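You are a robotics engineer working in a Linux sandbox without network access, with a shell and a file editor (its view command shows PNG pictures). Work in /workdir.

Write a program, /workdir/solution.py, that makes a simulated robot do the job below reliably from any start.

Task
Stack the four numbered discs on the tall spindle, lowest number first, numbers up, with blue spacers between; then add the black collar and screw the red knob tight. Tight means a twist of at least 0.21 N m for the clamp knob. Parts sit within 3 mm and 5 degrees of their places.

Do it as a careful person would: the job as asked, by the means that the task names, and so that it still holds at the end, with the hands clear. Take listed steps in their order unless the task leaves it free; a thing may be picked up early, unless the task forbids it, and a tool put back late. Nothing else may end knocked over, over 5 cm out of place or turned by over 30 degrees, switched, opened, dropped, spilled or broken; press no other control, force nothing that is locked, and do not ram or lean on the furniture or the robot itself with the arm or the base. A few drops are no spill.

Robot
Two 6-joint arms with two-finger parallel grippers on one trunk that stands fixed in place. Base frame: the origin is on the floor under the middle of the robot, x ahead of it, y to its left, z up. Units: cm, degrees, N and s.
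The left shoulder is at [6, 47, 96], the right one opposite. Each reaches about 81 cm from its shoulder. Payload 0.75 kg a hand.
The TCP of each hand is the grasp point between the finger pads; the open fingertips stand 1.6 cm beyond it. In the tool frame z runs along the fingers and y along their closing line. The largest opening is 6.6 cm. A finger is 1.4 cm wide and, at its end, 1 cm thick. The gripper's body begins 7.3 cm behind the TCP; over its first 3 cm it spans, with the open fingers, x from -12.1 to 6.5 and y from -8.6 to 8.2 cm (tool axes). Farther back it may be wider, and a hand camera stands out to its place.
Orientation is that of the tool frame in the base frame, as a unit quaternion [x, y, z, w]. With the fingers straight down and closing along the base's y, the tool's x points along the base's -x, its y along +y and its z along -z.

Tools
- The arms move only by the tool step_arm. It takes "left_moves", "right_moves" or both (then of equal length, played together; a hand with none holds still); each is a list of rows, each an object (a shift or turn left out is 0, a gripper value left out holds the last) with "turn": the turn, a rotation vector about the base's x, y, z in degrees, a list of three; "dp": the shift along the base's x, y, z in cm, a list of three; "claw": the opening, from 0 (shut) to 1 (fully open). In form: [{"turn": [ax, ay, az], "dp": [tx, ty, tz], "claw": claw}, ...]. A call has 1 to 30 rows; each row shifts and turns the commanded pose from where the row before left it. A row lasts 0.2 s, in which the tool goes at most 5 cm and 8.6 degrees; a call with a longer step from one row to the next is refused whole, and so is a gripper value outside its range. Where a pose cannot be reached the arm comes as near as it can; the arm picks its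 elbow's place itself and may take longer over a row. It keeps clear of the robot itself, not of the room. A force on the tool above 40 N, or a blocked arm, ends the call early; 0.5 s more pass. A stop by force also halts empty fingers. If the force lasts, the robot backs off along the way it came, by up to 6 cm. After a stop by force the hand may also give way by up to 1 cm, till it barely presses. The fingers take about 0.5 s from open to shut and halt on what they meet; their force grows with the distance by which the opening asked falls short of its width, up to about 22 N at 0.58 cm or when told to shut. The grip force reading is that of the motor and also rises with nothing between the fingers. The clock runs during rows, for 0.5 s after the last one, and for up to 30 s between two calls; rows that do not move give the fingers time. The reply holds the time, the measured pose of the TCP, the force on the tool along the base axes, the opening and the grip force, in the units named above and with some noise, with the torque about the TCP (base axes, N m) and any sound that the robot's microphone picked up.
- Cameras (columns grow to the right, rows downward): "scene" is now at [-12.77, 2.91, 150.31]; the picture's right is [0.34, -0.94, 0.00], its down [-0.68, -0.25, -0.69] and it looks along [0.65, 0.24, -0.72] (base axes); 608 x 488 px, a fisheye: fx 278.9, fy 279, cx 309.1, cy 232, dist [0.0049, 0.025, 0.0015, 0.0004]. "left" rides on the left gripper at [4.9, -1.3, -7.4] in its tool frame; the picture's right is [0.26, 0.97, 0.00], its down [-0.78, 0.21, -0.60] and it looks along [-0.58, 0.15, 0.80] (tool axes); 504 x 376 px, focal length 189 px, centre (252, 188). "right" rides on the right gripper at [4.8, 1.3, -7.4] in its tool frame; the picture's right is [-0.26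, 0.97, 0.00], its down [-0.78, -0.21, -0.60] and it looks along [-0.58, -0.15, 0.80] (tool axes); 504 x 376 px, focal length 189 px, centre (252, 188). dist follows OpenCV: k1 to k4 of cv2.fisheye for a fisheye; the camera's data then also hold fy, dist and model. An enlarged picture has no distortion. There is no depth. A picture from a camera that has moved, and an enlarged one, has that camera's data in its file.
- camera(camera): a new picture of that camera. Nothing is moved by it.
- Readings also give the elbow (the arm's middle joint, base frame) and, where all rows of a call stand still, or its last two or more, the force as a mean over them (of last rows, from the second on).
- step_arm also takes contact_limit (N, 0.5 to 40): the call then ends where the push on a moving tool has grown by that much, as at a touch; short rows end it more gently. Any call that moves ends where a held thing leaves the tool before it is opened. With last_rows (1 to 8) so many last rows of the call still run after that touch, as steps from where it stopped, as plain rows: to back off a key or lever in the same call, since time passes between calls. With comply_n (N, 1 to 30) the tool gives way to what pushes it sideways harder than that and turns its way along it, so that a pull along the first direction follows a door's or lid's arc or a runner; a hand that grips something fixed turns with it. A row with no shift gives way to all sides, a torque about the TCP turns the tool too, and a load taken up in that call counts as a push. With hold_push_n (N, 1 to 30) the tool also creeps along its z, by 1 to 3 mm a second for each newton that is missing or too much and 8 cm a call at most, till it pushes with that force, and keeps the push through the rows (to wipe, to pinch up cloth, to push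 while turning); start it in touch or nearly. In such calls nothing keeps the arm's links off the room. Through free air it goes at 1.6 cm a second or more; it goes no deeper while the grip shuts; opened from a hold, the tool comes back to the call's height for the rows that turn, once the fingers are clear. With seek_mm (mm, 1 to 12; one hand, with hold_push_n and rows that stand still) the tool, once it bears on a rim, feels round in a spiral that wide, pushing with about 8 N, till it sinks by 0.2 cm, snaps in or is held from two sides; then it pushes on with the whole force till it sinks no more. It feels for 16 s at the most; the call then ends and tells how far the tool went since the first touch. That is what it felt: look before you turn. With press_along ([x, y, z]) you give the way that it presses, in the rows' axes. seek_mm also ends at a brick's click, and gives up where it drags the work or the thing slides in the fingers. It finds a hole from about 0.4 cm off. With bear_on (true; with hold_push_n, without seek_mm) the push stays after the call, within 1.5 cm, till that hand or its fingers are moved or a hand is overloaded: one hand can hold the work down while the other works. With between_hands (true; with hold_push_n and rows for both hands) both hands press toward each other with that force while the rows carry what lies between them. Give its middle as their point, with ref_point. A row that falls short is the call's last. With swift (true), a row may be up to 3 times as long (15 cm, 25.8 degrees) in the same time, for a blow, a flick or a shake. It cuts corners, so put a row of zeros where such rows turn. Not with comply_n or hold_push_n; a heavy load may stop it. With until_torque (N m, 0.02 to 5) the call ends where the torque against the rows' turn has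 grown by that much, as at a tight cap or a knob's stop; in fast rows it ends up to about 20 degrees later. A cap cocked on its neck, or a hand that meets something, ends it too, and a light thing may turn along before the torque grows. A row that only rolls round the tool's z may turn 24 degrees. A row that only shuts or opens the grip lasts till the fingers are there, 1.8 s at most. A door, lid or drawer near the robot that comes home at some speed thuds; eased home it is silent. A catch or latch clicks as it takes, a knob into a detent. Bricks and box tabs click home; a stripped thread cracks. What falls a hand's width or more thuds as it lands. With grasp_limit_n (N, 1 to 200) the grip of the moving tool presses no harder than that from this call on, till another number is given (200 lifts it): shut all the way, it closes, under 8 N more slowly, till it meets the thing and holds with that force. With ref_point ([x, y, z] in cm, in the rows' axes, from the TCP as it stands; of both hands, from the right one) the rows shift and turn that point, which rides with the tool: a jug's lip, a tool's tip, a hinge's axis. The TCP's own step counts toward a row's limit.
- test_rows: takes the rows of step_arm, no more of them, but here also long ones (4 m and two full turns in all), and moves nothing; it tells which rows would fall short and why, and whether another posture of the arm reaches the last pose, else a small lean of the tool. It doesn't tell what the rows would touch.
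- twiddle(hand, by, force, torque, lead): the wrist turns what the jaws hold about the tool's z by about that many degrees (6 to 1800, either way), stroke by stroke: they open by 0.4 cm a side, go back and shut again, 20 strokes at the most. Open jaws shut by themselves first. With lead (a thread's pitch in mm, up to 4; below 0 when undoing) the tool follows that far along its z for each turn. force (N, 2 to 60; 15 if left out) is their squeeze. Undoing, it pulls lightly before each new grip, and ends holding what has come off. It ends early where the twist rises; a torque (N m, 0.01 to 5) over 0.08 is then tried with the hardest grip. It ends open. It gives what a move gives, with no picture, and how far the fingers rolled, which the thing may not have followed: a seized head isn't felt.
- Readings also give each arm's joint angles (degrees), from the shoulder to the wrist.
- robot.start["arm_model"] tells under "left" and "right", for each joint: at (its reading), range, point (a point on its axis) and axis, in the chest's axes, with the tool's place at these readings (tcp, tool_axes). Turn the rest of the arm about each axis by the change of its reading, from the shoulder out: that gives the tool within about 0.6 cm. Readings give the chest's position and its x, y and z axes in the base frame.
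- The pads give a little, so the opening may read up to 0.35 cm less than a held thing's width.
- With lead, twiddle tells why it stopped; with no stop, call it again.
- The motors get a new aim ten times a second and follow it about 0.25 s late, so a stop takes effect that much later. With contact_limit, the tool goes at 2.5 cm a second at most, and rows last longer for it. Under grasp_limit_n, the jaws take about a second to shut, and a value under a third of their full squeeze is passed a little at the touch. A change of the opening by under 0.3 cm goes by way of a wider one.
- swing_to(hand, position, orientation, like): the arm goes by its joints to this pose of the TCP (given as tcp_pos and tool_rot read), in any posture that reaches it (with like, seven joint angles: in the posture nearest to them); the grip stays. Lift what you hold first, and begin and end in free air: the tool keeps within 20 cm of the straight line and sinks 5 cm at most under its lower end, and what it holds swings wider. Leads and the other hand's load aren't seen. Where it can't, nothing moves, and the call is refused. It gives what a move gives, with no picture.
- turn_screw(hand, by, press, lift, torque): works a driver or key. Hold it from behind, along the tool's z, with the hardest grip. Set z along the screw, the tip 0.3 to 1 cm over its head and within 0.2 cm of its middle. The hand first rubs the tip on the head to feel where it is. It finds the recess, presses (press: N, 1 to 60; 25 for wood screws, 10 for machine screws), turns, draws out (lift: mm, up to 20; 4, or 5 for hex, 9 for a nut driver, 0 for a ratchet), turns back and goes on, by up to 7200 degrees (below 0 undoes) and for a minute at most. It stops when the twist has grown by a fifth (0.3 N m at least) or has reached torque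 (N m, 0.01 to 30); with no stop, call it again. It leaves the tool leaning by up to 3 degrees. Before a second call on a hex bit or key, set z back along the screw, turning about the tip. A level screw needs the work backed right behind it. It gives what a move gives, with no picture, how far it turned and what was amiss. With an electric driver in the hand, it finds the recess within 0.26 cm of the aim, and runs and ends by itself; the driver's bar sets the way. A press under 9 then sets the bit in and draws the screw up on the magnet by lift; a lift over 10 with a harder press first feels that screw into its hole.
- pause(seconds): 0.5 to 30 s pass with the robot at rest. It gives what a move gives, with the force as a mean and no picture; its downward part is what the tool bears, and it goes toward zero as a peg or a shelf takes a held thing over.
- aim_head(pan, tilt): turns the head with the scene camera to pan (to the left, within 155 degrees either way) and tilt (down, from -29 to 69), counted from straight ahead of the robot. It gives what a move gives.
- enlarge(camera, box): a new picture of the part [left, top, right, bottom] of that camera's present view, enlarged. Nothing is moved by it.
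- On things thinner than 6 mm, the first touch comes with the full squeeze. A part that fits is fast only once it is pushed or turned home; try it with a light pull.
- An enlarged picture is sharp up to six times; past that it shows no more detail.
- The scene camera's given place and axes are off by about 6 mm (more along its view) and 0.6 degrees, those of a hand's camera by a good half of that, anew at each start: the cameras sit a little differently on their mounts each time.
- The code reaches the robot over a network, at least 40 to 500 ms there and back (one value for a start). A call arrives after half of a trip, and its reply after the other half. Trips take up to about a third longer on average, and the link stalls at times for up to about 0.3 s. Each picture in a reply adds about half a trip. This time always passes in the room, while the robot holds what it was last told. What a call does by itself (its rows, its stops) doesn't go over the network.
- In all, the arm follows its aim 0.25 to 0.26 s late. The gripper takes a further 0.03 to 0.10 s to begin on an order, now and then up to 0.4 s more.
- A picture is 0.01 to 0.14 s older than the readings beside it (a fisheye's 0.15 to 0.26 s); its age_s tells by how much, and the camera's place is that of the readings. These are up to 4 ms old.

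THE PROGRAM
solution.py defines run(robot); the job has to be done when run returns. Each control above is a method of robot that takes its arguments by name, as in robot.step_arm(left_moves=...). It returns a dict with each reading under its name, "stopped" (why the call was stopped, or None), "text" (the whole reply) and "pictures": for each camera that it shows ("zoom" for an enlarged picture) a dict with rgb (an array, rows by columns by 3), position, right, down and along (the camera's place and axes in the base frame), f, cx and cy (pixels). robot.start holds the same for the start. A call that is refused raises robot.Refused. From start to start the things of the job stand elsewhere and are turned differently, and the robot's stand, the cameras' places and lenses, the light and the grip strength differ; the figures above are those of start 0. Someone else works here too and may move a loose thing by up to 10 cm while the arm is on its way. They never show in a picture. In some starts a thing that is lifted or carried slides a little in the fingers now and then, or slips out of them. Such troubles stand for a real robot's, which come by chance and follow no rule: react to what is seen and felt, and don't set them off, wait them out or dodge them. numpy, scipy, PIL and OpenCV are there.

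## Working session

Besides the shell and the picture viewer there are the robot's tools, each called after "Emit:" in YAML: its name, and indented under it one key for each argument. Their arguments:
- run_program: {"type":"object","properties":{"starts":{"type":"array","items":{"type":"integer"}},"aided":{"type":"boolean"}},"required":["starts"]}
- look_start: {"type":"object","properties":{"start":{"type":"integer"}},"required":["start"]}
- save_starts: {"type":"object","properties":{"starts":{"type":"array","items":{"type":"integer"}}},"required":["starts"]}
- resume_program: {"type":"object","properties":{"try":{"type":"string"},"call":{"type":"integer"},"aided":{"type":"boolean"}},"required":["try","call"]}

Start 0 reads:
time_s: 0.0
left_tcp_pos: [27.39, 22.56, 116.22]
left_tool_rot: [0.001, 1.0, 0.004, -0.003]
left_contact_force: [0.0, -0.4, 0.6]
left_moment: [0.01, -0.02, 0.04]
left_width: 6.59
left_gripper_force: 0.1
left_joint angles: [48.8, -3.0, 0.0, 73.7, 0.0, 109.9, 48.7]
left_elbow: [8.7, 43.67, 126.06]
right_tcp_pos: [28.12, -7.35, 110.82]
right_tool_rot: [0.0, 1.0, -0.006, -0.003]
right_contact_force: [0.4, -0.4, 1.0]
right_moment: [-0.04, 0.08, -0.02]
right_width: 6.59
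right_gripper_force: 0.0
right_joint angles: [60.9, 23.0, 0.0, 48.4, 0.0, 109.3, 60.8]
right_elbow: [14.37, -32.32, 121.02]
chest position: [0.0, 0.0, 96.0]
chest axes: [[1.0, -0.0002, 0.0], [0.0002, 1.0, 0.0], [0.0, 0.0, 1.0]]
head pan, tilt: [20.1, 46.2]
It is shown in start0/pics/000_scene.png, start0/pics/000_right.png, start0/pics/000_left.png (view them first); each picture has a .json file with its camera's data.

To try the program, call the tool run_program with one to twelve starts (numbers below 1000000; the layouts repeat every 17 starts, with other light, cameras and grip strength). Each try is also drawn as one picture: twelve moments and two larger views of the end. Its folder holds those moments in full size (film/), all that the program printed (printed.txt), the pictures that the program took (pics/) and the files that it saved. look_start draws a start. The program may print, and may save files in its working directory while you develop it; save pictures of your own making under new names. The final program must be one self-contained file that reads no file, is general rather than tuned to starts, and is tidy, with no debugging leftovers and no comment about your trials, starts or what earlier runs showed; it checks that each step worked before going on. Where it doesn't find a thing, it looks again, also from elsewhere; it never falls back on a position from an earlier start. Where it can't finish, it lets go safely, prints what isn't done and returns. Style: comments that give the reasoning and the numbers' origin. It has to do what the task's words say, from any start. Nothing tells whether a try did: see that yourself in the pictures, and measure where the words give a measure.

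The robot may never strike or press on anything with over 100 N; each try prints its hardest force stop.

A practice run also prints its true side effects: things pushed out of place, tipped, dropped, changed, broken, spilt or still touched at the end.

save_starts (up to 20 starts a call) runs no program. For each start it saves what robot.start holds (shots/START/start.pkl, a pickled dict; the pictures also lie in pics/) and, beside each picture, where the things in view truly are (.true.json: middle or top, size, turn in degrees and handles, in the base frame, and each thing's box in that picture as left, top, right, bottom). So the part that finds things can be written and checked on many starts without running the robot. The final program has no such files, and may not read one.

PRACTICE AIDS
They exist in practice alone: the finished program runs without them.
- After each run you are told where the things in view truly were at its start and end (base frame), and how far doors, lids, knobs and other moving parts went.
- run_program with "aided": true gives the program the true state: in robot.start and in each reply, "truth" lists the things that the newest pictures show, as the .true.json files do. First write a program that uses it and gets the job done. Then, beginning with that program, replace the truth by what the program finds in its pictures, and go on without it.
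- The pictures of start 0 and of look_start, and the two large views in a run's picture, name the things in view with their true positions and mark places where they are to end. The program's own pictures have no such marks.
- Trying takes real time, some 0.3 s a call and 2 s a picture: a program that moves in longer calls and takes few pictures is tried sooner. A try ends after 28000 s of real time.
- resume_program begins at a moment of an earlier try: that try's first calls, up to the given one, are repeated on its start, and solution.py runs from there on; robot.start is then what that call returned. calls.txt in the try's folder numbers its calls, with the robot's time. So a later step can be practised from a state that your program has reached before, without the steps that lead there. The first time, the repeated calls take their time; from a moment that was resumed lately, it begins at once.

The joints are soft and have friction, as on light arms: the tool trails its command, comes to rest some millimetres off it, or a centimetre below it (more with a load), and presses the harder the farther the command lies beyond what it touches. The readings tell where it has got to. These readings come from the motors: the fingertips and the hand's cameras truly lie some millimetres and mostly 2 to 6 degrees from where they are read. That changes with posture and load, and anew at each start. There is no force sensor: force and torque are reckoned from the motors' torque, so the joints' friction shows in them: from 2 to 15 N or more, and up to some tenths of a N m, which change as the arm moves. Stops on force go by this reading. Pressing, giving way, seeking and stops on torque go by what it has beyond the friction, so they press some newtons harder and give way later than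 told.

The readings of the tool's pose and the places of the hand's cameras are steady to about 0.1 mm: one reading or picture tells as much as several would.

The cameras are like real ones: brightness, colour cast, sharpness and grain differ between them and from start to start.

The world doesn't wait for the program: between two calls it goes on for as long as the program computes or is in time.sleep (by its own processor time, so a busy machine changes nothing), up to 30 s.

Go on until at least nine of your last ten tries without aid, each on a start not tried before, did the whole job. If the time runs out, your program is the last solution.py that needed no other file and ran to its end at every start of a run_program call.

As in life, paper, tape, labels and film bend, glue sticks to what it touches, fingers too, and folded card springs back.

```bash
cd /workdir; ls -laR . | head -50; cat start0/pics/*.json; nproc; free -g; python3 -c "import cv2, scipy, numpy; print(cv2.__version__, scipy.__version__, numpy.__version__)"; pip list 2>/dev/null
```

```text
.:
total 16
drwxr-xr-x  4 agent agent 4096 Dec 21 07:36 .
drwxr-xr-x 22 root  root  4096 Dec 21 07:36 ..
drwxr-xr-x  2 agent agent 4096 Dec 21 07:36 pics
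drwxr-xr-x  3 agent agent 4096 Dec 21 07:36 start0

./pics:
total 8
drwxr-xr-x 2 agent agent 4096 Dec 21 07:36 .
drwxr-xr-x 4 agent agent 4096 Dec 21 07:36 ..

./start0:
total 12
drwxr-xr-x 3 agent agent 4096 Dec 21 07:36 .
drwxr-xr-x 4 agent agent 4096 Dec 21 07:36 ..
drwxr-xr-x 2 agent agent 4096 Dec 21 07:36 pics

./start0/pics:
total 920
drwxr-xr-x 2 agent agent   4096 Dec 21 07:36 .
drwxr-xr-x 3 agent agent   4096 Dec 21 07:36 ..
-rw-r--r-- 1 agent agent    195 Jan  1  1970 000_left.json
-rw-r--r-- 1 agent agent 277010 Jan  1  1970 000_left.png
-rw-r--r-- 1 agent agent    198 Jan  1  1970 000_right.json
-rw-r--r-- 1 agent agent 244428 Jan  1  1970 000_right.png
-rw-r--r-- 1 agent agent    269 Jan  1  1970 000_scene.json
-rw-r--r-- 1 agent agent 394159 Jan  1  1970 000_scene.png
{"position": [22.54, 21.23, 123.58], "right": [-0.2548, 0.9669, 0.0109], "down": [0.7804, 0.1991, 0.5927], "along": [0.571, 0.1595, -0.8053], "f": 189.3, "cx": 252.0, "cy": 188.0, "age_s": 0.043}{"position": [23.33, -5.93, 118.29], "right": [0.2564, 0.9665, -0.0119], "down": [0.7797, -0.1995, 0.5936], "along": [0.5713, -0.1615, -0.8047], "f": 189.3, "cx": 252.0, "cy": 188.0, "age_s": 0.029}{"position": [-12.77, 2.91, 150.31], "right": [0.3433, -0.9392, 0.0], "down": [-0.6783, -0.248, -0.6917], "along": [0.6497, 0.2375, -0.7222], "f": 278.9, "cx": 309.1, "cy": 232.0, "fy": 279.0, "dist": [0.0049, 0.025, 0.0015, 0.0004], "model": "fisheye", "age_s": 0.193}2
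               total        used        free      shared  buff/cache   available
Mem:               3           0           3           0           0           3
Swap:              0           0           0
4.12.0 1.16.1 2.3.5
```

View /workdir/start0/pics/000_scene.png

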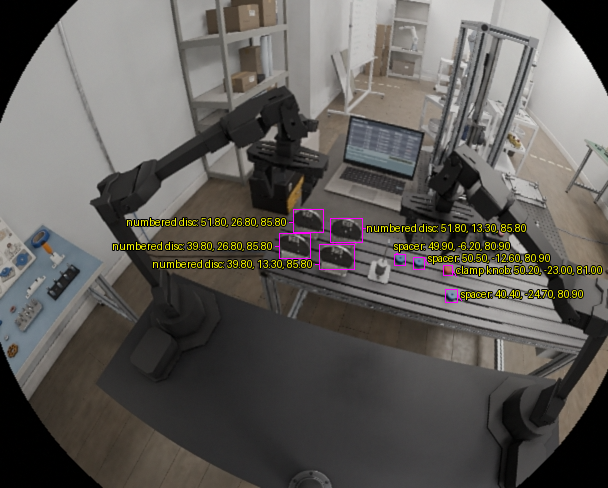

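View /workdir/start0/pics/000_right.png

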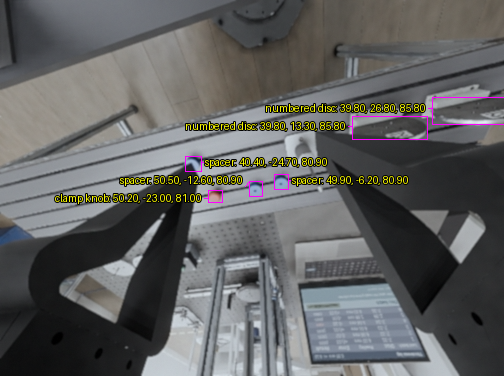

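View /workdir/start0/pics/000_left.png

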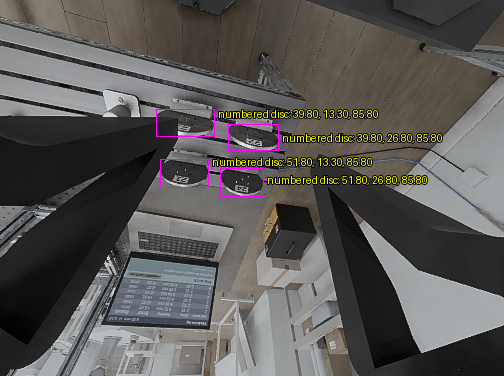

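Emit:
save_starts:
  starts: [0,1,2,3,4,5,6,7,8,9,10,11,12,13,14,15,16]

```text
shots/0: start.pkl, pics/000_scene.true.json, pics/000_right.true.json, pics/000_left.true.json
shots/1: start.pkl, pics/000_scene.true.json, pics/000_right.true.json, pics/000_left.true.json
shots/2: start.pkl, pics/000_scene.true.json, pics/000_right.true.json, pics/000_left.true.json
shots/3: start.pkl, pics/000_scene.true.json, pics/000_right.true.json, pics/000_left.true.json
shots/4: start.pkl, pics/000_scene.true.json, pics/000_right.true.json, pics/000_left.true.json
shots/5: start.pkl, pics/000_scene.true.json, pics/000_right.true.json, pics/000_left.true.json
shots/6: start.pkl, pics/000_scene.true.json, pics/000_right.true.json, pics/000_left.true.json
shots/7: start.pkl, pics/000_scene.true.json, pics/000_right.true.json, pics/000_left.true.json
shots/8: start.pkl, pics/000_scene.true.json, pics/000_right.true.json, pics/000_left.true.json
shots/9: start.pkl, pics/000_scene.true.json, pics/000_right.true.json, pics/000_left.true.json
shots/10: start.pkl, pics/000_scene.true.json, pics/000_right.true.json, pics/000_left.true.json
shots/11: start.pkl, pics/000_scene.true.json, pics/000_right.true.json, pics/000_left.true.json
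shots/12: start.pkl, pics/000_scene.true.json, pics/000_right.true.json, pics/000_left.true.json
shots/13: start.pkl, pics/000_scene.true.json, pics/000_right.true.json, pics/000_left.true.json
shots/14: start.pkl, pics/000_scene.true.json, pics/000_right.true.json, pics/000_left.true.json
shots/15: start.pkl, pics/000_scene.true.json, pics/000_right.true.json, pics/000_left.true.json
shots/16: start.pkl, pics/000_scene.true.json, pics/000_right.true.json, pics/000_left.true.json
```

Emit:
look_start:
  start: 1

```text
time_s: 0.0
left_tcp_pos: [39.68, 46.95, 113.85]
left_tool_rot: [-0.001, 1.0, 0.0, -0.005]
left_contact_force: [0.5, 0.6, 0.6]
left_moment: [0.03, 0.0, -0.01]
left_width: 6.61
left_gripper_force: 0.0
left_joint angles: [0.0, -2.0, 0.0, 77.2, 0.0, 105.5, 0.1]
left_elbow: [10.95, 47.12, 126.1]
right_tcp_pos: [29.96, -18.85, 114.42]
right_tool_rot: [-0.001, 1.0, -0.004, -0.004]
right_contact_force: [0.2, -0.7, 0.0]
right_moment: [0.06, 0.0, -0.03]
right_width: 6.59
right_gripper_force: 0.1
right_joint angles: [49.6, 5.1, 0.0, 67.3, 0.1, 108.2, 49.4]
right_elbow: [11.43, -40.53, 125.31]
chest position: [0.02, -0.02, 96.0]
chest axes: [[1.0, -0.0002, 0.0], [0.0002, 1.0, 0.0], [0.0, 0.0, 1.0]]
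head pan, tilt: [-37.6, 44.3]
pictures: runs/002_start1/pics/000_scene.png, runs/002_start1/pics/000_right.png, runs/002_start1/pics/000_left.png
```

```bash
cd /workdir; ls shots/0 shots/0/pics; for c in scene right left; do cat shots/0/pics/000_$c.true.json; echo; done; python3 -c "
import pickle
d=pickle.load(open('shots/0/start.pkl','rb'))
for k,v in d.items():
    if k=='pictures':
        for c,p in v.items(): print(c,{a:(b.shape if hasattr(b,'shape') and a=='rgb' else b) for a,b in p.items()})
    else: print(k,repr(v))
"
```

```text
shots/0:
pics
start.pkl

shots/0/pics:
000_left.json
000_left.png
000_left.true.json
000_right.json
000_right.png
000_right.true.json
000_scene.json
000_scene.png
000_scene.true.json
{"time_s": 0.0, "things": [{"name": "numbered disc", "centre": [51.8, 13.3, 85.8], "size": [10.5, 10.5, 0.6], "yaw": -90.0, "tilt": 90, "foot_top_z": [80.3, 91.2], "box": [330, 218, 362, 242]}, {"name": "spacer", "centre": [49.9, -6.2, 80.9], "size": [3.2, 3.2, 1.8], "yaw": -114.0, "tilt": 0, "foot_top_z": [80.0, 81.8], "box": [394, 254, 405, 265]}, {"name": "numbered disc", "centre": [39.8, 26.8, 85.8], "size": [10.5, 10.5, 0.6], "yaw": -90.0, "tilt": 90, "foot_top_z": [80.3, 91.2], "box": [279, 233, 310, 258]}, {"name": "spacer", "centre": [50.5, -12.6, 80.9], "size": [3.2, 3.2, 1.8], "yaw": 120.0, "tilt": 0, "foot_top_z": [80.0, 81.8], "box": [413, 257, 424, 269]}, {"name": "numbered disc", "centre": [39.8, 13.3, 85.8], "size": [10.5, 10.5, 0.6], "yaw": -90.0, "tilt": 90, "foot_top_z": [80.3, 91.2], "box": [319, 244, 354, 269]}, {"name": "spacer", "centre": [40.4, -24.7, 80.9], "size": [3.2, 3.2, 1.8], "yaw": 47.0, "tilt": 0, "foot_top_z": [80.0, 81.8], "box": [445, 289, 457, 302]}, {"name": "numbered disc", "centre": [51.8, 26.8, 85.8], "size": [10.5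, 10.5, 0.6], "yaw": -90.0, "tilt": 90, "foot_top_z": [80.3, 91.2], "box": [293, 209, 323, 232]}, {"name": "clamp knob", "centre": [50.2, -23.0, 81.0], "size": [3.2, 3.2, 2.1], "yaw": 146.0, "tilt": 0, "foot_top_z": [80.0, 82.1], "box": [443, 265, 452, 275]}]}
{"time_s": 0.0, "things": [{"name": "numbered disc", "centre": [51.8, 13.3, 85.8], "size": [10.5, 10.5, 0.6], "yaw": -90.0, "tilt": 90, "foot_top_z": [80.3, 91.2]}, {"name": "spacer", "centre": [49.9, -6.2, 80.9], "size": [3.2, 3.2, 1.8], "yaw": -114.0, "tilt": 0, "foot_top_z": [80.0, 81.8], "box": [274, 174, 288, 189]}, {"name": "numbered disc", "centre": [39.8, 26.8, 85.8], "size": [10.5, 10.5, 0.6], "yaw": -90.0, "tilt": 90, "foot_top_z": [80.3, 91.2], "box": [432, 97, 504, 124]}, {"name": "spacer", "centre": [50.5, -12.6, 80.9], "size": [3.2, 3.2, 1.8], "yaw": 120.0, "tilt": 0, "foot_top_z": [80.0, 81.8], "box": [249, 181, 262, 196]}, {"name": "numbered disc", "centre": [39.8, 13.3, 85.8], "size": [10.5, 10.5, 0.6], "yaw": -90.0, "tilt": 90, "foot_top_z": [80.3, 91.2], "box": [352, 116, 427, 139]}, {"name": "spacer", "centre": [40.4, -24.7, 80.9], "size": [3.2, 3.2, 1.8], "yaw": 47.0, "tilt": 0, "foot_top_z": [80.0, 81.8], "box": [185, 156, 201, 171]}, {"name": "numbered disc", "centre": [51.8, 26.8, 85.8], "size": [10.5, 10.5, 0.6], "yaw": -90.0, "tilt": 90, "foot_top_z": [80.3, 91.2]}, {"name": "clamp knob", "centre": [50.2, -23.0, 81.0], "size": [3.2, 3.2, 2.1], "yaw": 146.0, "tilt": 0, "foot_top_z": [80.0, 82.1], "box": [208, 190, 222, 202]}]}
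{"time_s": 0.0, "things": [{"name": "numbered disc", "centre": [51.8, 13.3, 85.8], "size": [10.5, 10.5, 0.6], "yaw": -90.0, "tilt": 90, "foot_top_z": [80.3, 91.2], "box": [160, 159, 208, 187]}, {"name": "spacer", "centre": [49.9, -6.2, 80.9], "size": [3.2, 3.2, 1.8], "yaw": -114.0, "tilt": 0, "foot_top_z": [80.0, 81.8]}, {"name": "numbered disc", "centre": [39.8, 26.8, 85.8], "size": [10.5, 10.5, 0.6], "yaw": -90.0, "tilt": 90, "foot_top_z": [80.3, 91.2], "box": [228, 124, 278, 150]}, {"name": "spacer", "centre": [50.5, -12.6, 80.9], "size": [3.2, 3.2, 1.8], "yaw": 120.0, "tilt": 0, "foot_top_z": [80.0, 81.8]}, {"name": "numbered disc", "centre": [39.8, 13.3, 85.8], "size": [10.5, 10.5, 0.6], "yaw": -90.0, "tilt": 90, "foot_top_z": [80.3, 91.2], "box": [156, 109, 214, 136]}, {"name": "spacer", "centre": [40.4, -24.7, 80.9], "size": [3.2, 3.2, 1.8], "yaw": 47.0, "tilt": 0, "foot_top_z": [80.0, 81.8]}, {"name": "numbered disc", "centre": [51.8, 26.8, 85.8], "size": [10.5, 10.5, 0.6], "yaw": -90.0, "tilt": 90, "foot_top_z": [80.3, 91.2], "box": [220, 168, 263, 196]}, {"name": "clamp knob", "centre": [50.2, -23.0, 81.0], "size": [3.2, 3.2, 2.1], "yaw": 146.0, "tilt": 0, "foot_top_z": [80.0, 82.1]}]}
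stopped None
text 'time_s: 0.0\nleft_tcp_pos: [27.39, 22.56, 116.22]\nleft_tool_rot: [0.001, 1.0, 0.004, -0.003]\nleft_contact_force: [0.0, -0.4, 0.6]\nleft_moment: [0.01, -0.02, 0.04]\nleft_width: 6.59\nleft_gripper_force: 0.1\nleft_joint angles: [48.8, -3.0, 0.0, 73.7, 0.0, 109.9, 48.7]\nleft_elbow: [8.7, 43.67, 126.06]\nright_tcp_pos: [28.12, -7.35, 110.82]\nright_tool_rot: [0.0, 1.0, -0.006, -0.003]\nright_contact_force: [0.4, -0.4, 1.0]\nright_moment: [-0.04, 0.08, -0.02]\nright_width: 6.59\nright_gripper_force: 0.0\nright_joint angles: [60.9, 23.0, 0.0, 48.4, 0.0, 109.3, 60.8]\nright_elbow: [14.37, -32.32, 121.02]\nchest position: [0.0, 0.0, 96.0]\nchest axes: [[1.0, -0.0002, 0.0], [0.0002, 1.0, 0.0], [0.0, 0.0, 1.0]]\nhead pan, tilt: [20.1, 46.2]'
time_s 0.0
left_tcp_pos [27.39, 22.56, 116.22]
left_tool_rot [0.001, 1.0, 0.004, -0.003]
left_contact_force [0.0, -0.4, 0.6]
left_moment [0.01, -0.02, 0.04]
left_width 6.59
left_gripper_force 0.1
left_joint angles [48.8, -3.0, 0.0, 73.7, 0.0, 109.9, 48.7]
left_elbow [8.7, 43.67, 126.06]
right_tcp_pos [28.12, -7.35, 110.82]
right_tool_rot [0.0, 1.0, -0.006, -0.003]
right_contact_force [0.4, -0.4, 1.0]
right_moment [-0.04, 0.08, -0.02]
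right_width 6.59
right_gripper_force 0.0
right_joint angles [60.9, 23.0, 0.0, 48.4, 0.0, 109.3, 60.8]
right_elbow [14.37, -32.32, 121.02]
chest position [0.0, 0.0, 96.0]
chest axes [[1.0, -0.0002, 0.0], [0.0002, 1.0, 0.0], [0.0, 0.0, 1.0]]
head pan, tilt [20.1, 46.2]
scene {'position': array([-12.77,   2.91, 150.31]), 'right': array([ 0.3433, -0.9392,  0.    ]), 'down': array([-0.6783, -0.248 , -0.6917]), 'along': array([ 0.6497,  0.2375, -0.7222]), 'f': 278.9, 'cx': 309.1, 'cy': 232.0, 'fy': 279.0, 'dist': array([0.0049, 0.025 , 0.0015, 0.0004]), 'model': 'fisheye', 'age_s': 0.193, 'rgb': (488, 608, 3)}
right {'position': array([ 23.33,  -5.93, 118.29]), 'right': array([ 0.2564,  0.9665, -0.0119]), 'down': array([ 0.7797, -0.1995,  0.5936]), 'along': array([ 0.5713, -0.1615, -0.8047]), 'f': 189.3, 'cx': 252.0, 'cy': 188.0, 'age_s': 0.029, 'rgb': (376, 504, 3)}
left {'position': array([ 22.54,  21.23, 123.58]), 'right': array([-0.2548,  0.9669,  0.0109]), 'down': array([0.7804, 0.1991, 0.5927]), 'along': array([ 0.571 ,  0.1595, -0.8053]), 'f': 189.3, 'cx': 252.0, 'cy': 188.0, 'age_s': 0.043, 'rgb': (376, 504, 3)}
arm_model {'left': {'at': [48.85, -3.01, 0.0, 73.72, 0.04, 109.91, 48.75], 'range': [[-175.0, 175.0], [-104.0, 70.0], [0.0, 0.0], [2.0, 178.0], [-175.0, 175.0], [-105.0, 126.0], [-175.0, 175.0]], 'point': [[6.0, 47.0, -4.8], [6.0, 47.0, 0.0], [6.0, 47.0, 0.0], [8.88, 43.71, 30.27], [21.3, 29.49, 36.88], [27.51, 22.38, 40.18], [27.43, 22.47, 29.7]], 'axis': [[0.0, 0.0, -1.0], [0.753, 0.6581, 0.0], [0.0, 0.0, 0.0], [0.753, 0.6581, 0.0], [-0.6211, 0.7107, -0.3303], [0.7531, 0.6579, -0.0006], [0.0077, -0.0079, 0.9999]], 'slides': [False, False, False, False, False, False, False], 'tcp': [27.37, 22.54, 20.21], 'tool_axes': [[-1.0, 0.0012, 0.0069], [0.0012, 1.0, 0.0079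], [-0.0069, 0.0079, -0.9999]]}, 'right': {'at': [60.86, 23.04, 0.0, 48.45, 0.01, 109.3, 60.82], 'range': [[-175.0, 175.0], [-104.0, 70.0], [0.0, 0.0], [2.0, 178.0], [-175.0, 175.0], [-105.0, 126.0], [-175.0, 175.0]], 'point': [[6.0, -47.0, -4.81], [6.0, -47.0, 0.0], [6.0, -47.0, 0.0], [14.39, -31.96, 25.28], [23.62, -15.39, 31.63], [28.24, -7.11, 34.8], [28.17, -7.24, 24.33]], 'axis': [[0.0, 0.0, 1.0], [-0.8734, 0.4869, 0.0], [0.0, 0.0, 0.0], [-0.8734, 0.4869, 0.0], [0.4618, 0.8282, 0.3175], [-0.8735, 0.4869, 0.0002], [-0.0069, -0.0119, -0.9999]], 'slides': [False, False, False, False, False, False, False], 'tcp': [28.11, -7.35, 14.83], 'tool_axes': [[-1.0, 0.0001, 0.0061], [0.0, 0.9999, -0.0119], [-0.0061, -0.0119, -0.9999]]}}
```

View /workdir/runs/002_start1/pics/000_scene.png

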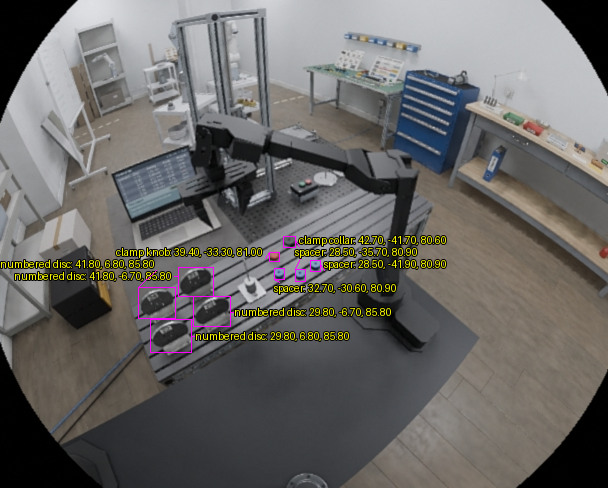

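```bash
cd /workdir; cat > tab.py <<'E'
import json,pickle,glob
for s in range(17):
    d=pickle.load(open(f'shots/{s}/start.pkl','rb'))
    th={}
    for c in ['scene','left','right']:
        for t in json.load(open(f'shots/{s}/pics/000_{c}.true.json'))['things']:
            th[(t['name'],tuple(t['centre']))]=t
    print('---',s,'L',d['left_tcp_pos'],'R',d['right_tcp_pos'],'head',d['head pan, tilt'],'chest',d['chest position'], d['pictures']['scene']['position'], d['pictures']['left']['f'])
    for k in sorted(th): 
        t=th[k];print('   ',t['name'],t['centre'],t['size'],t['yaw'],t['tilt'], {a:b for a,b in t.items() if a not in('name','centre','size','yaw','tilt','box','foot_top_z')})
E
python3 tab.py
```

```text
--- 0 L [27.39, 22.56, 116.22] R [28.12, -7.35, 110.82] head [20.1, 46.2] chest [0.0, 0.0, 96.0] [-12.77   2.91 150.31] 189.3
    clamp knob [50.2, -23.0, 81.0] [3.2, 3.2, 2.1] 146.0 0 {}
    numbered disc [39.8, 13.3, 85.8] [10.5, 10.5, 0.6] -90.0 90 {}
    numbered disc [39.8, 26.8, 85.8] [10.5, 10.5, 0.6] -90.0 90 {}
    numbered disc [51.8, 13.3, 85.8] [10.5, 10.5, 0.6] -90.0 90 {}
    numbered disc [51.8, 26.8, 85.8] [10.5, 10.5, 0.6] -90.0 90 {}
    spacer [40.4, -24.7, 80.9] [3.2, 3.2, 1.8] 47.0 0 {}
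    spacer [49.9, -6.2, 80.9] [3.2, 3.2, 1.8] -114.0 0 {}
    spacer [50.5, -12.6, 80.9] [3.2, 3.2, 1.8] 120.0 0 {}
--- 1 L [39.68, 46.95, 113.85] R [29.96, -18.85, 114.42] head [-37.6, 44.3] chest [0.02, -0.02, 96.0] [-13.88  -5.25 150.6 ] 189.3
    clamp collar [42.7, -41.7, 80.6] [4.4, 4.4, 1.2] -171.0 0 {}
    clamp knob [39.4, -33.3, 81.0] [3.2, 3.2, 2.1] -138.0 0 {}
    numbered disc [29.8, -6.7, 85.8] [10.5, 10.5, 0.6] -90.0 90 {}
    numbered disc [29.8, 6.8, 85.8] [10.5, 10.5, 0.6] -90.0 90 {}
    numbered disc [41.8, -6.7, 85.8] [10.5, 10.5, 0.6] -90.0 90 {}
    numbered disc [41.8, 6.8, 85.8] [10.5, 10.5, 0.6] -90.0 90 {}
    spacer [28.5, -41.9, 80.9] [3.2, 3.2, 1.8] -90.0 0 {}
    spacer [28.5, -35.7, 80.9] [3.2, 3.2, 1.8] -90.0 0 {}
    spacer [32.7, -30.6, 80.9] [3.2, 3.2, 1.8] 106.0 0 {}
--- 2 L [27.08, 10.48, 110.92] R [26.47, -11.82, 110.96] head [-1.9, 63.5] chest [0.01, 0.02, 96.0] [-14.19  -0.22 148.03] 189.3
    clamp collar [36.7, 3.2, 80.6] [4.4, 4.4, 1.2] 45.0 0 {}
    clamp knob [34.0, -34.4, 81.0] [3.2, 3.2, 2.1] 152.0 0 {}
    numbered disc [29.8, 3.3, 85.8] [10.5, 10.5, 0.6] -90.0 90 {}
    numbered disc [29.8, 16.8, 85.8] [10.5, 10.5, 0.6] -90.0 90 {}
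    numbered disc [41.8, 3.3, 85.8] [10.5, 10.5, 0.6] -90.0 90 {}
    numbered disc [41.8, 16.8, 85.8] [10.5, 10.5, 0.6] -90.0 90 {}
    spacer [28.5, -31.9, 80.9] [3.2, 3.2, 1.8] -90.0 0 {}
    spacer [28.5, -25.7, 80.9] [3.2, 3.2, 1.8] -90.0 0 {}
    spacer [28.7, -17.3, 80.9] [3.2, 3.2, 1.8] 99.0 0 {}
--- 3 L [26.32, 12.17, 110.92] R [25.89, -12.95, 114.77] head [2.6, 54.0] chest [0.0, 0.0, 96.0] [-13.05   0.35 149.22] 189.3
    clamp collar [53.4, -29.3, 80.6] [4.4, 4.4, 1.2] 59.0 0 {}
    clamp knob [37.7, -12.7, 81.0] [3.2, 3.2, 2.1] 172.0 0 {}
    numbered disc [39.8, -1.7, 85.8] [10.5, 10.5, 0.6] -90.0 90 {}
    numbered disc [39.8, 11.8, 85.8] [10.5, 10.5, 0.6] -90.0 90 {}
    numbered disc [51.8, -1.7, 85.8] [10.5, 10.5, 0.6] -90.0 90 {}
    numbered disc [51.8, 11.8, 85.8] [10.5, 10.5, 0.6] -90.0 90 {}
    spacer [37.3, -45.3, 80.9] [3.2, 3.2, 1.8] -31.0 0 {}
    spacer [37.4, -34.6, 80.9] [3.2, 3.2, 1.8] -178.0 0 {}
    spacer [38.5, -24.5, 80.9] [3.2, 3.2, 1.8] -90.0 0 {}
--- 4 L [28.01, 7.55, 110.81] R [32.65, -26.14, 111.06] head [-1.4, 42.8] chest [-0.01, -0.01, 95.98] [-11.96  -0.21 150.82] 189.3
    clamp collar [49.6, -18.0, 80.6] [4.4, 4.4, 1.2] 120.0 0 {}
    clamp knob [45.3, -33.1, 81.0] [3.2, 3.2, 2.1] 26.0 0 {}
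    numbered disc [39.8, -6.7, 85.8] [10.5, 10.5, 0.6] -90.0 90 {}
    numbered disc [39.8, 6.8, 85.8] [10.5, 10.5, 0.6] -90.0 90 {}
    numbered disc [51.8, -6.7, 85.8] [10.5, 10.5, 0.6] -90.0 90 {}
    numbered disc [51.8, 6.8, 85.8] [10.5, 10.5, 0.6] -90.0 90 {}
    spacer [38.5, -41.9, 80.9] [3.2, 3.2, 1.8] -90.0 0 {}
    spacer [38.5, -35.7, 80.9] [3.2, 3.2, 1.8] -90.0 0 {}
    spacer [38.6, -31.0, 80.9] [3.2, 3.2, 1.8] -90.0 0 {}
--- 5 L [26.92, 10.85, 110.91] R [29.49, -19.67, 114.17] head [17.3, 43.0] chest [0.02, 0.0, 96.02] [-12.38   2.6  150.79] 189.3
    clamp collar [60.4, -25.2, 80.6] [4.4, 4.4, 1.2] -88.0 0 {}
    clamp knob [58.7, -33.4, 81.0] [3.2, 3.2, 2.1] 175.0 0 {}
    numbered disc [44.8, -1.7, 85.8] [10.5, 10.5, 0.6] -90.0 90 {}
    numbered disc [44.8, 11.8, 85.8] [10.5, 10.5, 0.6] -90.0 90 {}
    numbered disc [56.8, -1.7, 85.8] [10.5, 10.5, 0.6] -90.0 90 {}
    numbered disc [56.8, 11.8, 85.8] [10.5, 10.5, 0.6] -90.0 90 {}
    spacer [43.5, -36.9, 80.9] [3.2, 3.2, 1.8] -90.0 0 {}
    spacer [43.5, -30.7, 80.9] [3.2, 3.2, 1.8] -90.0 0 {}
    spacer [43.5, -24.5, 80.9] [3.2, 3.2, 1.8] -90.0 0 {}
--- 6 L [27.29, 10.01, 110.86] R [26.94, -10.88, 110.9] head [-23.2, 51.0] chest [0.01, -0.0, 95.99] [-13.36  -3.15 149.63] 189.3
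    clamp collar [45.0, 0.0, 80.6] [4.4, 4.4, 1.2] 57.0 0 {}
    clamp knob [56.1, -37.6, 81.0] [3.2, 3.2, 2.1] -119.0 0 {}
    numbered disc [39.8, 3.3, 85.8] [10.5, 10.5, 0.6] -90.0 90 {}
    numbered disc [39.8, 16.8, 85.8] [10.5, 10.5, 0.6] -90.0 90 {}
    numbered disc [51.8, 3.3, 85.8] [10.5, 10.5, 0.6] -90.0 90 {}
    numbered disc [51.8, 16.8, 85.8] [10.5, 10.5, 0.6] -90.0 90 {}
    spacer [37.4, -38.3, 80.9] [3.2, 3.2, 1.8] -126.0 0 {}
    spacer [38.5, -25.7, 80.9] [3.2, 3.2, 1.8] -90.0 0 {}
    spacer [38.5, -19.5, 80.9] [3.2, 3.2, 1.8] -90.0 0 {}
--- 7 L [27.21, 10.21, 110.94] R [25.81, -13.23, 110.92] head [7.2, 61.4] chest [-0.0, 0.0, 95.99] [-13.97   0.85 148.28] 189.3
    clamp collar [34.2, 5.1, 80.6] [4.4, 4.4, 1.2] 22.0 0 {}
    clamp knob [40.4, -19.1, 81.0] [3.2, 3.2, 2.1] -17.0 0 {}
    numbered disc [29.8, -1.7, 85.8] [10.5, 10.5, 0.6] -90.0 90 {}
    numbered disc [29.8, 11.8, 85.8] [10.5, 10.5, 0.6] -90.0 90 {}
    numbered disc [41.8, -1.7, 85.8] [10.5, 10.5, 0.6] -90.0 90 {}
    numbered disc [41.8, 11.8, 85.8] [10.5, 10.5, 0.6] -90.0 90 {}
    spacer [26.9, -29.2, 80.9] [3.2, 3.2, 1.8] -95.0 0 {}
    spacer [27.1, -38.5, 80.9] [3.2, 3.2, 1.8] -12.0 0 {}
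    spacer [28.5, -24.5, 80.9] [3.2, 3.2, 1.8] -90.0 0 {}
--- 8 L [27.53, 9.18, 113.04] R [26.49, -11.72, 110.94] head [-17.2, 66.6] chest [-0.0, 0.0, 96.0] [-14.88  -1.81 147.69] 189.3
    clamp collar [57.6, -7.4, 80.6] [4.4, 4.4, 1.2] 163.0 0 {}
    clamp knob [56.5, -17.7, 81.0] [3.2, 3.2, 2.1] 176.0 0 {}
    numbered disc [34.8, -1.7, 85.8] [10.5, 10.5, 0.6] -90.0 90 {}
    numbered disc [34.8, 11.8, 85.8] [10.5, 10.5, 0.6] -90.0 90 {}
    numbered disc [46.8, -1.7, 85.8] [10.5, 10.5, 0.6] -90.0 90 {}
    numbered disc [46.8, 11.8, 85.8] [10.5, 10.5, 0.6] -90.0 90 {}
    spacer [33.5, -24.5, 80.9] [3.2, 3.2, 1.8] -90.0 0 {}
    spacer [33.6, -32.7, 80.9] [3.2, 3.2, 1.8] -90.0 0 {}
    spacer [45.6, -47.2, 80.9] [3.2, 3.2, 1.8] -132.0 0 {}
--- 9 L [27.5, 9.31, 110.91] R [27.22, -10.04, 110.86] head [0.9, 62.7] chest [-0.03, 0.01, 95.99] [-1.4080e+01  1.1000e-01  1.4814e+02] 189.3
    clamp collar [51.0, -19.6, 80.6] [4.4, 4.4, 1.2] 173.0 0 {}
    clamp knob [48.3, -11.7, 81.0] [3.2, 3.2, 2.1] 18.0 0 {}
    numbered disc [34.8, -1.7, 85.8] [10.5, 10.5, 0.6] -90.0 90 {}
    numbered disc [34.8, 11.8, 85.8] [10.5, 10.5, 0.6] -90.0 90 {}
    numbered disc [46.8, -1.7, 85.8] [10.5, 10.5, 0.6] -90.0 90 {}
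    numbered disc [46.8, 11.8, 85.8] [10.5, 10.5, 0.6] -90.0 90 {}
    spacer [33.6, -43.3, 80.9] [3.2, 3.2, 1.8] -118.0 0 {}
    spacer [35.3, -25.9, 80.9] [3.2, 3.2, 1.8] -115.0 0 {}
    spacer [35.8, -31.7, 80.9] [3.2, 3.2, 1.8] -98.0 0 {}
--- 10 L [33.19, 29.56, 111.03] R [28.84, -3.27, 110.64] head [11.2, 48.2] chest [-0.01, -0.02, 95.99] [-12.61   1.6  150.02] 189.3
    clamp collar [43.3, -14.5, 80.6] [4.4, 4.4, 1.2] 94.0 0 {}
    clamp knob [41.0, 5.1, 81.0] [3.2, 3.2, 2.1] -23.0 0 {}
    numbered disc [34.8, 8.3, 85.8] [10.5, 10.5, 0.6] -90.0 90 {}
    numbered disc [34.8, 21.8, 85.8] [10.5, 10.5, 0.6] -90.0 90 {}
    numbered disc [46.8, 8.3, 85.8] [10.5, 10.5, 0.6] -90.0 90 {}
    numbered disc [46.8, 21.8, 85.8] [10.5, 10.5, 0.6] -90.0 90 {}
    spacer [33.5, -14.5, 80.9] [3.2, 3.2, 1.8] -90.0 0 {}
    spacer [36.0, -22.5, 80.9] [3.2, 3.2, 1.8] 60.0 0 {}
    spacer [44.7, -35.4, 80.9] [3.2, 3.2, 1.8] 133.0 0 {}
--- 11 L [28.41, 5.89, 110.84] R [33.16, -25.55, 111.0] head [-27.5, 51.4] chest [-0.0, 0.01, 96.0] [-13.66  -3.66 149.57] 189.3
    clamp collar [41.6, -41.4, 80.6] [4.4, 4.4, 1.2] 54.0 0 {}
    clamp knob [25.0, -20.8, 81.0] [3.2, 3.2, 2.1] 73.0 0 {}
    numbered disc [29.8, -6.7, 85.8] [10.5, 10.5, 0.6] -90.0 90 {}
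    numbered disc [29.8, 6.8, 85.8] [10.5, 10.5, 0.6] -90.0 90 {}
    numbered disc [41.8, -6.7, 85.8] [10.5, 10.5, 0.6] -90.0 90 {}
    numbered disc [41.8, 6.8, 85.8] [10.5, 10.5, 0.6] -90.0 90 {}
    spacer [27.1, -46.8, 80.9] [3.2, 3.2, 1.8] -175.0 0 {}
    spacer [28.5, -35.7, 80.9] [3.2, 3.2, 1.8] -90.0 0 {}
    spacer [28.5, -29.5, 80.9] [3.2, 3.2, 1.8] -90.0 0 {}
--- 12 L [28.72, 4.36, 110.82] R [33.28, -25.37, 111.04] head [-13.8, 53.5] chest [0.0, 0.0, 96.0] [-13.21  -1.83 149.28] 189.3
    clamp collar [44.9, -36.5, 80.6] [4.4, 4.4, 1.2] -24.0 0 {}
    clamp knob [36.5, -46.0, 81.0] [3.2, 3.2, 2.1] -125.0 0 {}
    numbered disc [29.8, -6.7, 85.8] [10.5, 10.5, 0.6] -90.0 90 {}
    numbered disc [29.8, 6.8, 85.8] [10.5, 10.5, 0.6] -90.0 90 {}
    numbered disc [41.8, -6.7, 85.8] [10.5, 10.5, 0.6] -90.0 90 {}
    numbered disc [41.8, 6.8, 85.8] [10.5, 10.5, 0.6] -90.0 90 {}
    spacer [26.7, -43.5, 80.9] [3.2, 3.2, 1.8] -91.0 0 {}
    spacer [28.5, -35.7, 80.9] [3.2, 3.2, 1.8] -90.0 0 {}
    spacer [28.5, -29.5, 80.9] [3.2, 3.2, 1.8] -90.0 0 {}
--- 13 L [26.07, 12.76, 110.9] R [25.97, -12.88, 110.97] head [7.0, 44.6] chest [-0.01, -0.01, 96.0] [-12.19   1.05 150.55] 189.3
    clamp collar [53.7, -19.1, 80.6] [4.4, 4.4, 1.2] -74.0 0 {}
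    clamp knob [52.6, -35.6, 81.0] [3.2, 3.2, 2.1] -35.0 0 {}
    numbered disc [44.8, 3.3, 85.8] [10.5, 10.5, 0.6] -90.0 90 {}
    numbered disc [44.8, 16.8, 85.8] [10.5, 10.5, 0.6] -90.0 90 {}
    numbered disc [56.8, 3.3, 85.8] [10.5, 10.5, 0.6] -90.0 90 {}
    numbered disc [56.8, 16.8, 85.8] [10.5, 10.5, 0.6] -90.0 90 {}
    spacer [43.5, -25.7, 80.9] [3.2, 3.2, 1.8] -90.0 0 {}
    spacer [43.5, -19.5, 80.9] [3.2, 3.2, 1.8] -90.0 0 {}
    spacer [45.4, -33.8, 80.9] [3.2, 3.2, 1.8] 146.0 0 {}
--- 14 L [30.54, 18.09, 110.94] R [28.22, -6.7, 110.89] head [19.2, 51.7] chest [0.0, -0.0, 95.98] [-13.24   2.6  149.52] 189.3
    clamp collar [36.1, -30.7, 80.6] [4.4, 4.4, 1.2] 117.0 0 {}
    clamp knob [40.7, -6.8, 81.0] [3.2, 3.2, 2.1] 32.0 0 {}
    numbered disc [29.8, 8.3, 85.8] [10.5, 10.5, 0.6] -90.0 90 {}
    numbered disc [29.8, 21.8, 85.8] [10.5, 10.5, 0.6] -90.0 90 {}
    numbered disc [41.8, 8.3, 85.8] [10.5, 10.5, 0.6] -90.0 90 {}
    numbered disc [41.8, 21.8, 85.8] [10.5, 10.5, 0.6] -90.0 90 {}
    spacer [28.4, -34.1, 80.9] [3.2, 3.2, 1.8] 133.0 0 {}
    spacer [28.5, -20.7, 80.9] [3.2, 3.2, 1.8] -90.0 0 {}
    spacer [28.7, -15.6, 80.9] [3.2, 3.2, 1.8] -92.0 0 {}
--- 15 L [26.23, 12.46, 110.91] R [27.04, -10.53, 110.92] head [-20.1, 40.9] chest [-0.01, -0.0, 95.99] [-12.36  -3.05 151.11] 189.3
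    clamp collar [57.4, -9.3, 80.6] [4.4, 4.4, 1.2] -77.0 0 {}
    clamp knob [43.0, 1.0, 81.0] [3.2, 3.2, 2.1] 62.0 0 {}
    numbered disc [34.8, 3.3, 85.8] [10.5, 10.5, 0.6] -90.0 90 {}
    numbered disc [34.8, 16.8, 85.8] [10.5, 10.5, 0.6] -90.0 90 {}
    numbered disc [46.8, 3.3, 85.8] [10.5, 10.5, 0.6] -90.0 90 {}
    numbered disc [46.8, 16.8, 85.8] [10.5, 10.5, 0.6] -90.0 90 {}
    spacer [31.4, -41.4, 80.9] [3.2, 3.2, 1.8] -88.0 0 {}
    spacer [33.5, -25.7, 80.9] [3.2, 3.2, 1.8] -90.0 0 {}
    spacer [33.5, -19.5, 80.9] [3.2, 3.2, 1.8] -90.0 0 {}
--- 16 L [28.0, 7.54, 110.83] R [30.35, -18.29, 110.93] head [-11.3, 35.2] chest [-0.0, 0.0, 96.0] [-11.61  -1.82 152.01] 189.3
    clamp collar [40.3, 1.3, 80.6] [4.4, 4.4, 1.2] 135.0 0 {}
    clamp knob [43.6, -39.4, 81.0] [3.2, 3.2, 2.1] 86.0 0 {}
    numbered disc [34.8, -1.7, 85.8] [10.5, 10.5, 0.6] -90.0 90 {}
    numbered disc [34.8, 11.8, 85.8] [10.5, 10.5, 0.6] -90.0 90 {}
    numbered disc [46.8, -1.7, 85.8] [10.5, 10.5, 0.6] -90.0 90 {}
    numbered disc [46.8, 11.8, 85.8] [10.5, 10.5, 0.6] -90.0 90 {}
    spacer [33.3, -35.0, 80.9] [3.2, 3.2, 1.8] 96.0 0 {}
    spacer [33.5, -24.5, 80.9] [3.2, 3.2, 1.8] -90.0 0 {}
    spacer [34.6, -46.8, 80.9] [3.2, 3.2, 1.8] 105.0 0 {}
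```

```bash
cd /workdir; python3 -c "
import cv2,numpy as np
ims=[cv2.imread(f'shots/{s}/pics/000_scene.png') for s in range(2,8)]
cv2.imwrite('pics/m1.png',np.vstack([np.hstack(ims[:3]),np.hstack(ims[3:])]))
ims=[cv2.imread(f'shots/{s}/pics/000_scene.png') for s in range(8,14)]
cv2.imwrite('pics/m2.png',np.vstack([np.hstack(ims[:3]),np.hstack(ims[3:])]))
"
```

```text
(no output)
```

View /workdir/pics/m1.png

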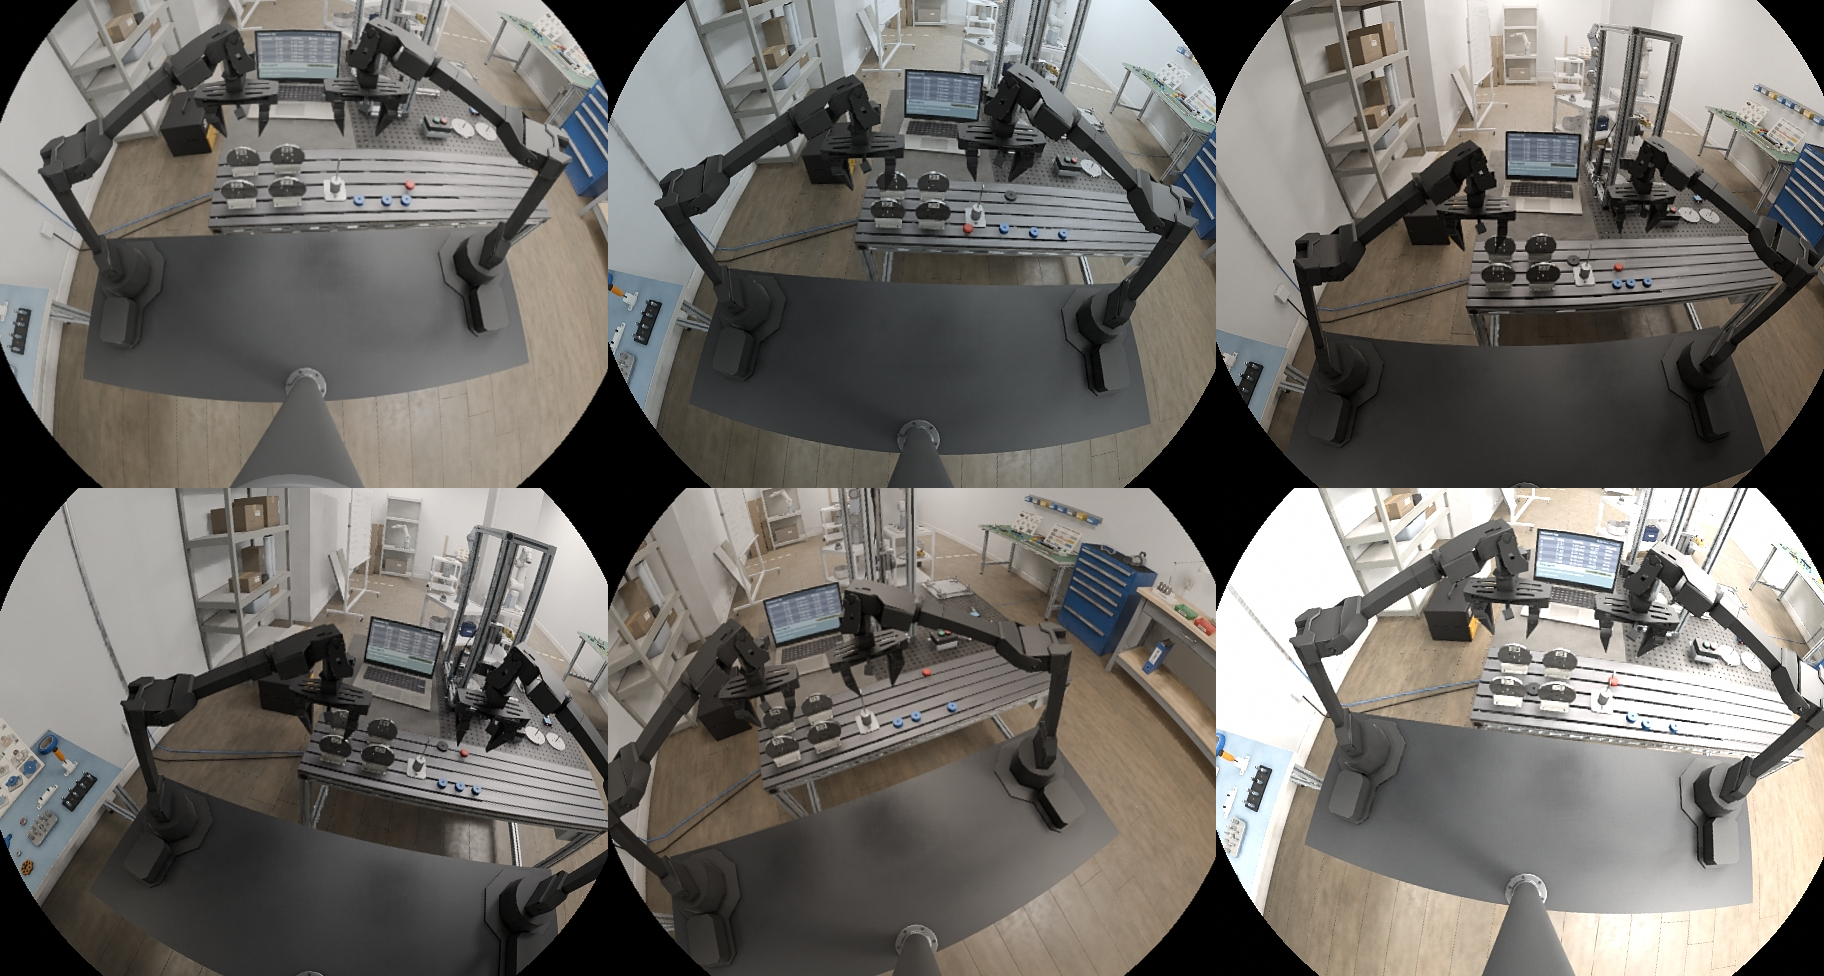

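```bash
cd /workdir; cat > solution.py <<'E'
import numpy as np, cv2, pickle
from scipy.spatial.transform import Rotation as Rot
def proj(p,X):
    d=np.array(X)-p['position']; c=np.array([d@p['right'],d@p['down'],d@p['along']])
    r=np.hypot(c[0],c[1]); th=np.arctan2(r,c[2]); k=p['dist']
    td=th*(1+k[0]*th**2+k[1]*th**4+k[2]*th**6+k[3]*th**8)
    return np.array([p['cx']+p['f']*td*c[0]/r,p['cy']+p['fy']*td*c[1]/r])
def run(robot):
    s=robot.start
    print([k for k in s.keys()])
    print(s.get('truth'))
    r=robot.step_arm(left_moves=[{'dp':[0,3,0.5]}]*10,right_moves=[{'dp':[0,-3,1]}]*10)
    print(r['text']); print(r.keys(), r['pictures'].keys())
    r=robot.aim_head(pan=0,tilt=50)
    print(r['text'], r['pictures'].keys())
    p=robot.camera(camera='scene')['pictures']['scene']
    for X,h in (([45,20,85],50),([45,0,83],30),([45,-12,82],50),([40,13,85],20)):
        u=proj(p,X)
        r=robot.enlarge(camera='scene',box=[int(u[0]-h),int(u[1]-h*.8),int(u[0]+h),int(u[1]+h*.8)])
        print(r['text'])
        z=r['pictures']['zoom']; print({a:(b.shape if a=='rgb' else b) for a,b in z.items()})
E
```

```text
(no output)
```

Emit:
run_program:
  starts: [0]
  aided: true

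```text
start 0: the program ran to its end; ended at 5 s after 7 calls; force stops 0; side effects: none; picture: runs/003_start0/film.png
truly, at the start (base frame, cm): numbered disc middle [51.8, 13.3, 85.8], turned -90.0 degrees; spacer middle [49.9, -6.2, 80.9], turned -114.0 degrees; numbered disc middle [39.8, 26.8, 85.8], turned -90.0 degrees; spacer middle [50.5, -12.6, 80.9], turned 120.0 degrees; numbered disc middle [39.8, 13.3, 85.8], turned -90.0 degrees; spacer middle [40.4, -24.7, 80.9], turned 47.0 degrees; numbered disc middle [51.8, 26.8, 85.8], turned -90.0 degrees; clamp knob middle [50.2, -23.0, 81.0], turned 146.0 degrees
truly, at the end (base frame, cm): numbered disc middle [51.8, 13.3, 85.8], turned -90.0 degrees; spacer middle [49.9, -6.2, 80.9], turned -114.0 degrees; numbered disc middle [39.8, 26.8, 85.8], turned -90.0 degrees; spacer middle [50.5, -12.6, 80.9], turned 120.0 degrees; numbered disc middle [39.8, 13.3, 85.8], turned -90.0 degrees; spacer middle [40.4, -24.7, 80.9], turned 47.0 degrees; numbered disc middle [51.8, 26.8, 85.8], turned -90.0 degrees; clamp knob middle [50.2, -23.0, 81.0], turned 146.0 degrees
ft_moment', 'left_width', 'left_gripper_force', 'left_joint angles', 'left_elbow', 'right_tcp_pos', 'right_tool_rot', 'right_contact_force', 'right_moment', 'right_width', 'right_gripper_force', 'right_joint angles', 'right_elbow', "left joints allow a turn about the tool's z of", "right joints allow a turn about the tool's z of", 'chest position', 'chest axes', 'head pan, tilt', 'truth', 'pictures']) dict_keys([])
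time_s: 3.9
left_tcp_pos: [27.13, 52.71, 121.36]
left_tool_rot: [0.0, 1.0, -0.003, -0.001]
left_contact_force: [-7.0, -3.4, -10.7]
left_moment: [0.12, -0.2, 0.07]
left_width: 6.59
left_gripper_force: 0.0
left_joint angles: [-15.4, -18.7, 0.0, 78.7, 0.4, 120.3, -15.3]
left_elbow: [2.29, 45.86, 126.28]
right_tcp_pos: [28.5, -37.3, 120.89]
right_tool_rot: [0.001, 1.0, -0.002, -0.011]
right_contact_force: [1.0, 1.7, -6.3]
right_moment: [0.02, -0.27, -0.06]
right_width: 6.59
right_gripper_force: 0.0
right_joint angles: [23.0, -13.9, 0.0, 75.4, 0.4, 119.8, 23.2]
right_elbow: [4.57, -47.78, 126.36]
chest position: [0.0, 0.0, 96.0]
chest axes: [[1.0, 0.0, 0.0], [0.0, 1.0, 0.0], [0.0, 0.0, 1.0]]
head pan, tilt: [0.0, 50.0] dict_keys([])
5.63 times; it has an f, cx and cy of its own
{'position': array([-1.2620e+01,  1.0000e-02,  1.4977e+02]), 'right': array([ 1.e-04, -1.e+00,  0.e+00]), 'down': array([-7.658e-01, -1.000e-04, -6.430e-01]), 'along': array([ 6.430e-01,  1.000e-04, -7.658e-01]), 'f': 1571.0, 'cx': 687.1, 'cy': 352.3, 'age_s': 0.192, 'rgb': (608, 608, 3)}
8.13 times; it has an f, cx and cy of its own
{'position': array([-1.2620e+01,  1.0000e-02,  1.4977e+02]), 'right': array([ 1.e-04, -1.e+00,  0.e+00]), 'down': array([-7.658e-01, -1.000e-04, -6.430e-01]), 'along': array([ 6.430e-01,  1.000e-04, -7.658e-01]), 'f': 2268.1, 'cx': 304.3, 'cy': 336.5, 'age_s': 0.209, 'rgb': (608, 608, 3)}
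5.87 times; it has an f, cx and cy of its own
{'position': array([-1.2620e+01,  1.0000e-02,  1.4977e+02]), 'right': array([ 1.e-04, -1.e+00,  0.e+00]), 'down': array([-7.658e-01, -1.000e-04, -6.430e-01]), 'along': array([ 6.430e-01,  1.000e-04, -7.658e-01]), 'f': 1635.8, 'cx': 77.2, 'cy': 316.3, 'age_s': 0.186, 'rgb': (608, 608, 3)}
8.13 times; it has an f, cx and cy of its own
{'position': array([-1.2620e+01,  1.0000e-02,  1.4977e+02]), 'right': array([ 1.e-04, -1.e+00,  0.e+00]), 'down': array([-7.658e-01, -1.000e-04, -6.430e-01]), 'along': array([ 6.430e-01,  1.000e-04, -7.658e-01]), 'f': 2268.1, 'cx': 659.4, 'cy': 270.6, 'age_s': 0.206, 'rgb': (608, 608, 3)}
```

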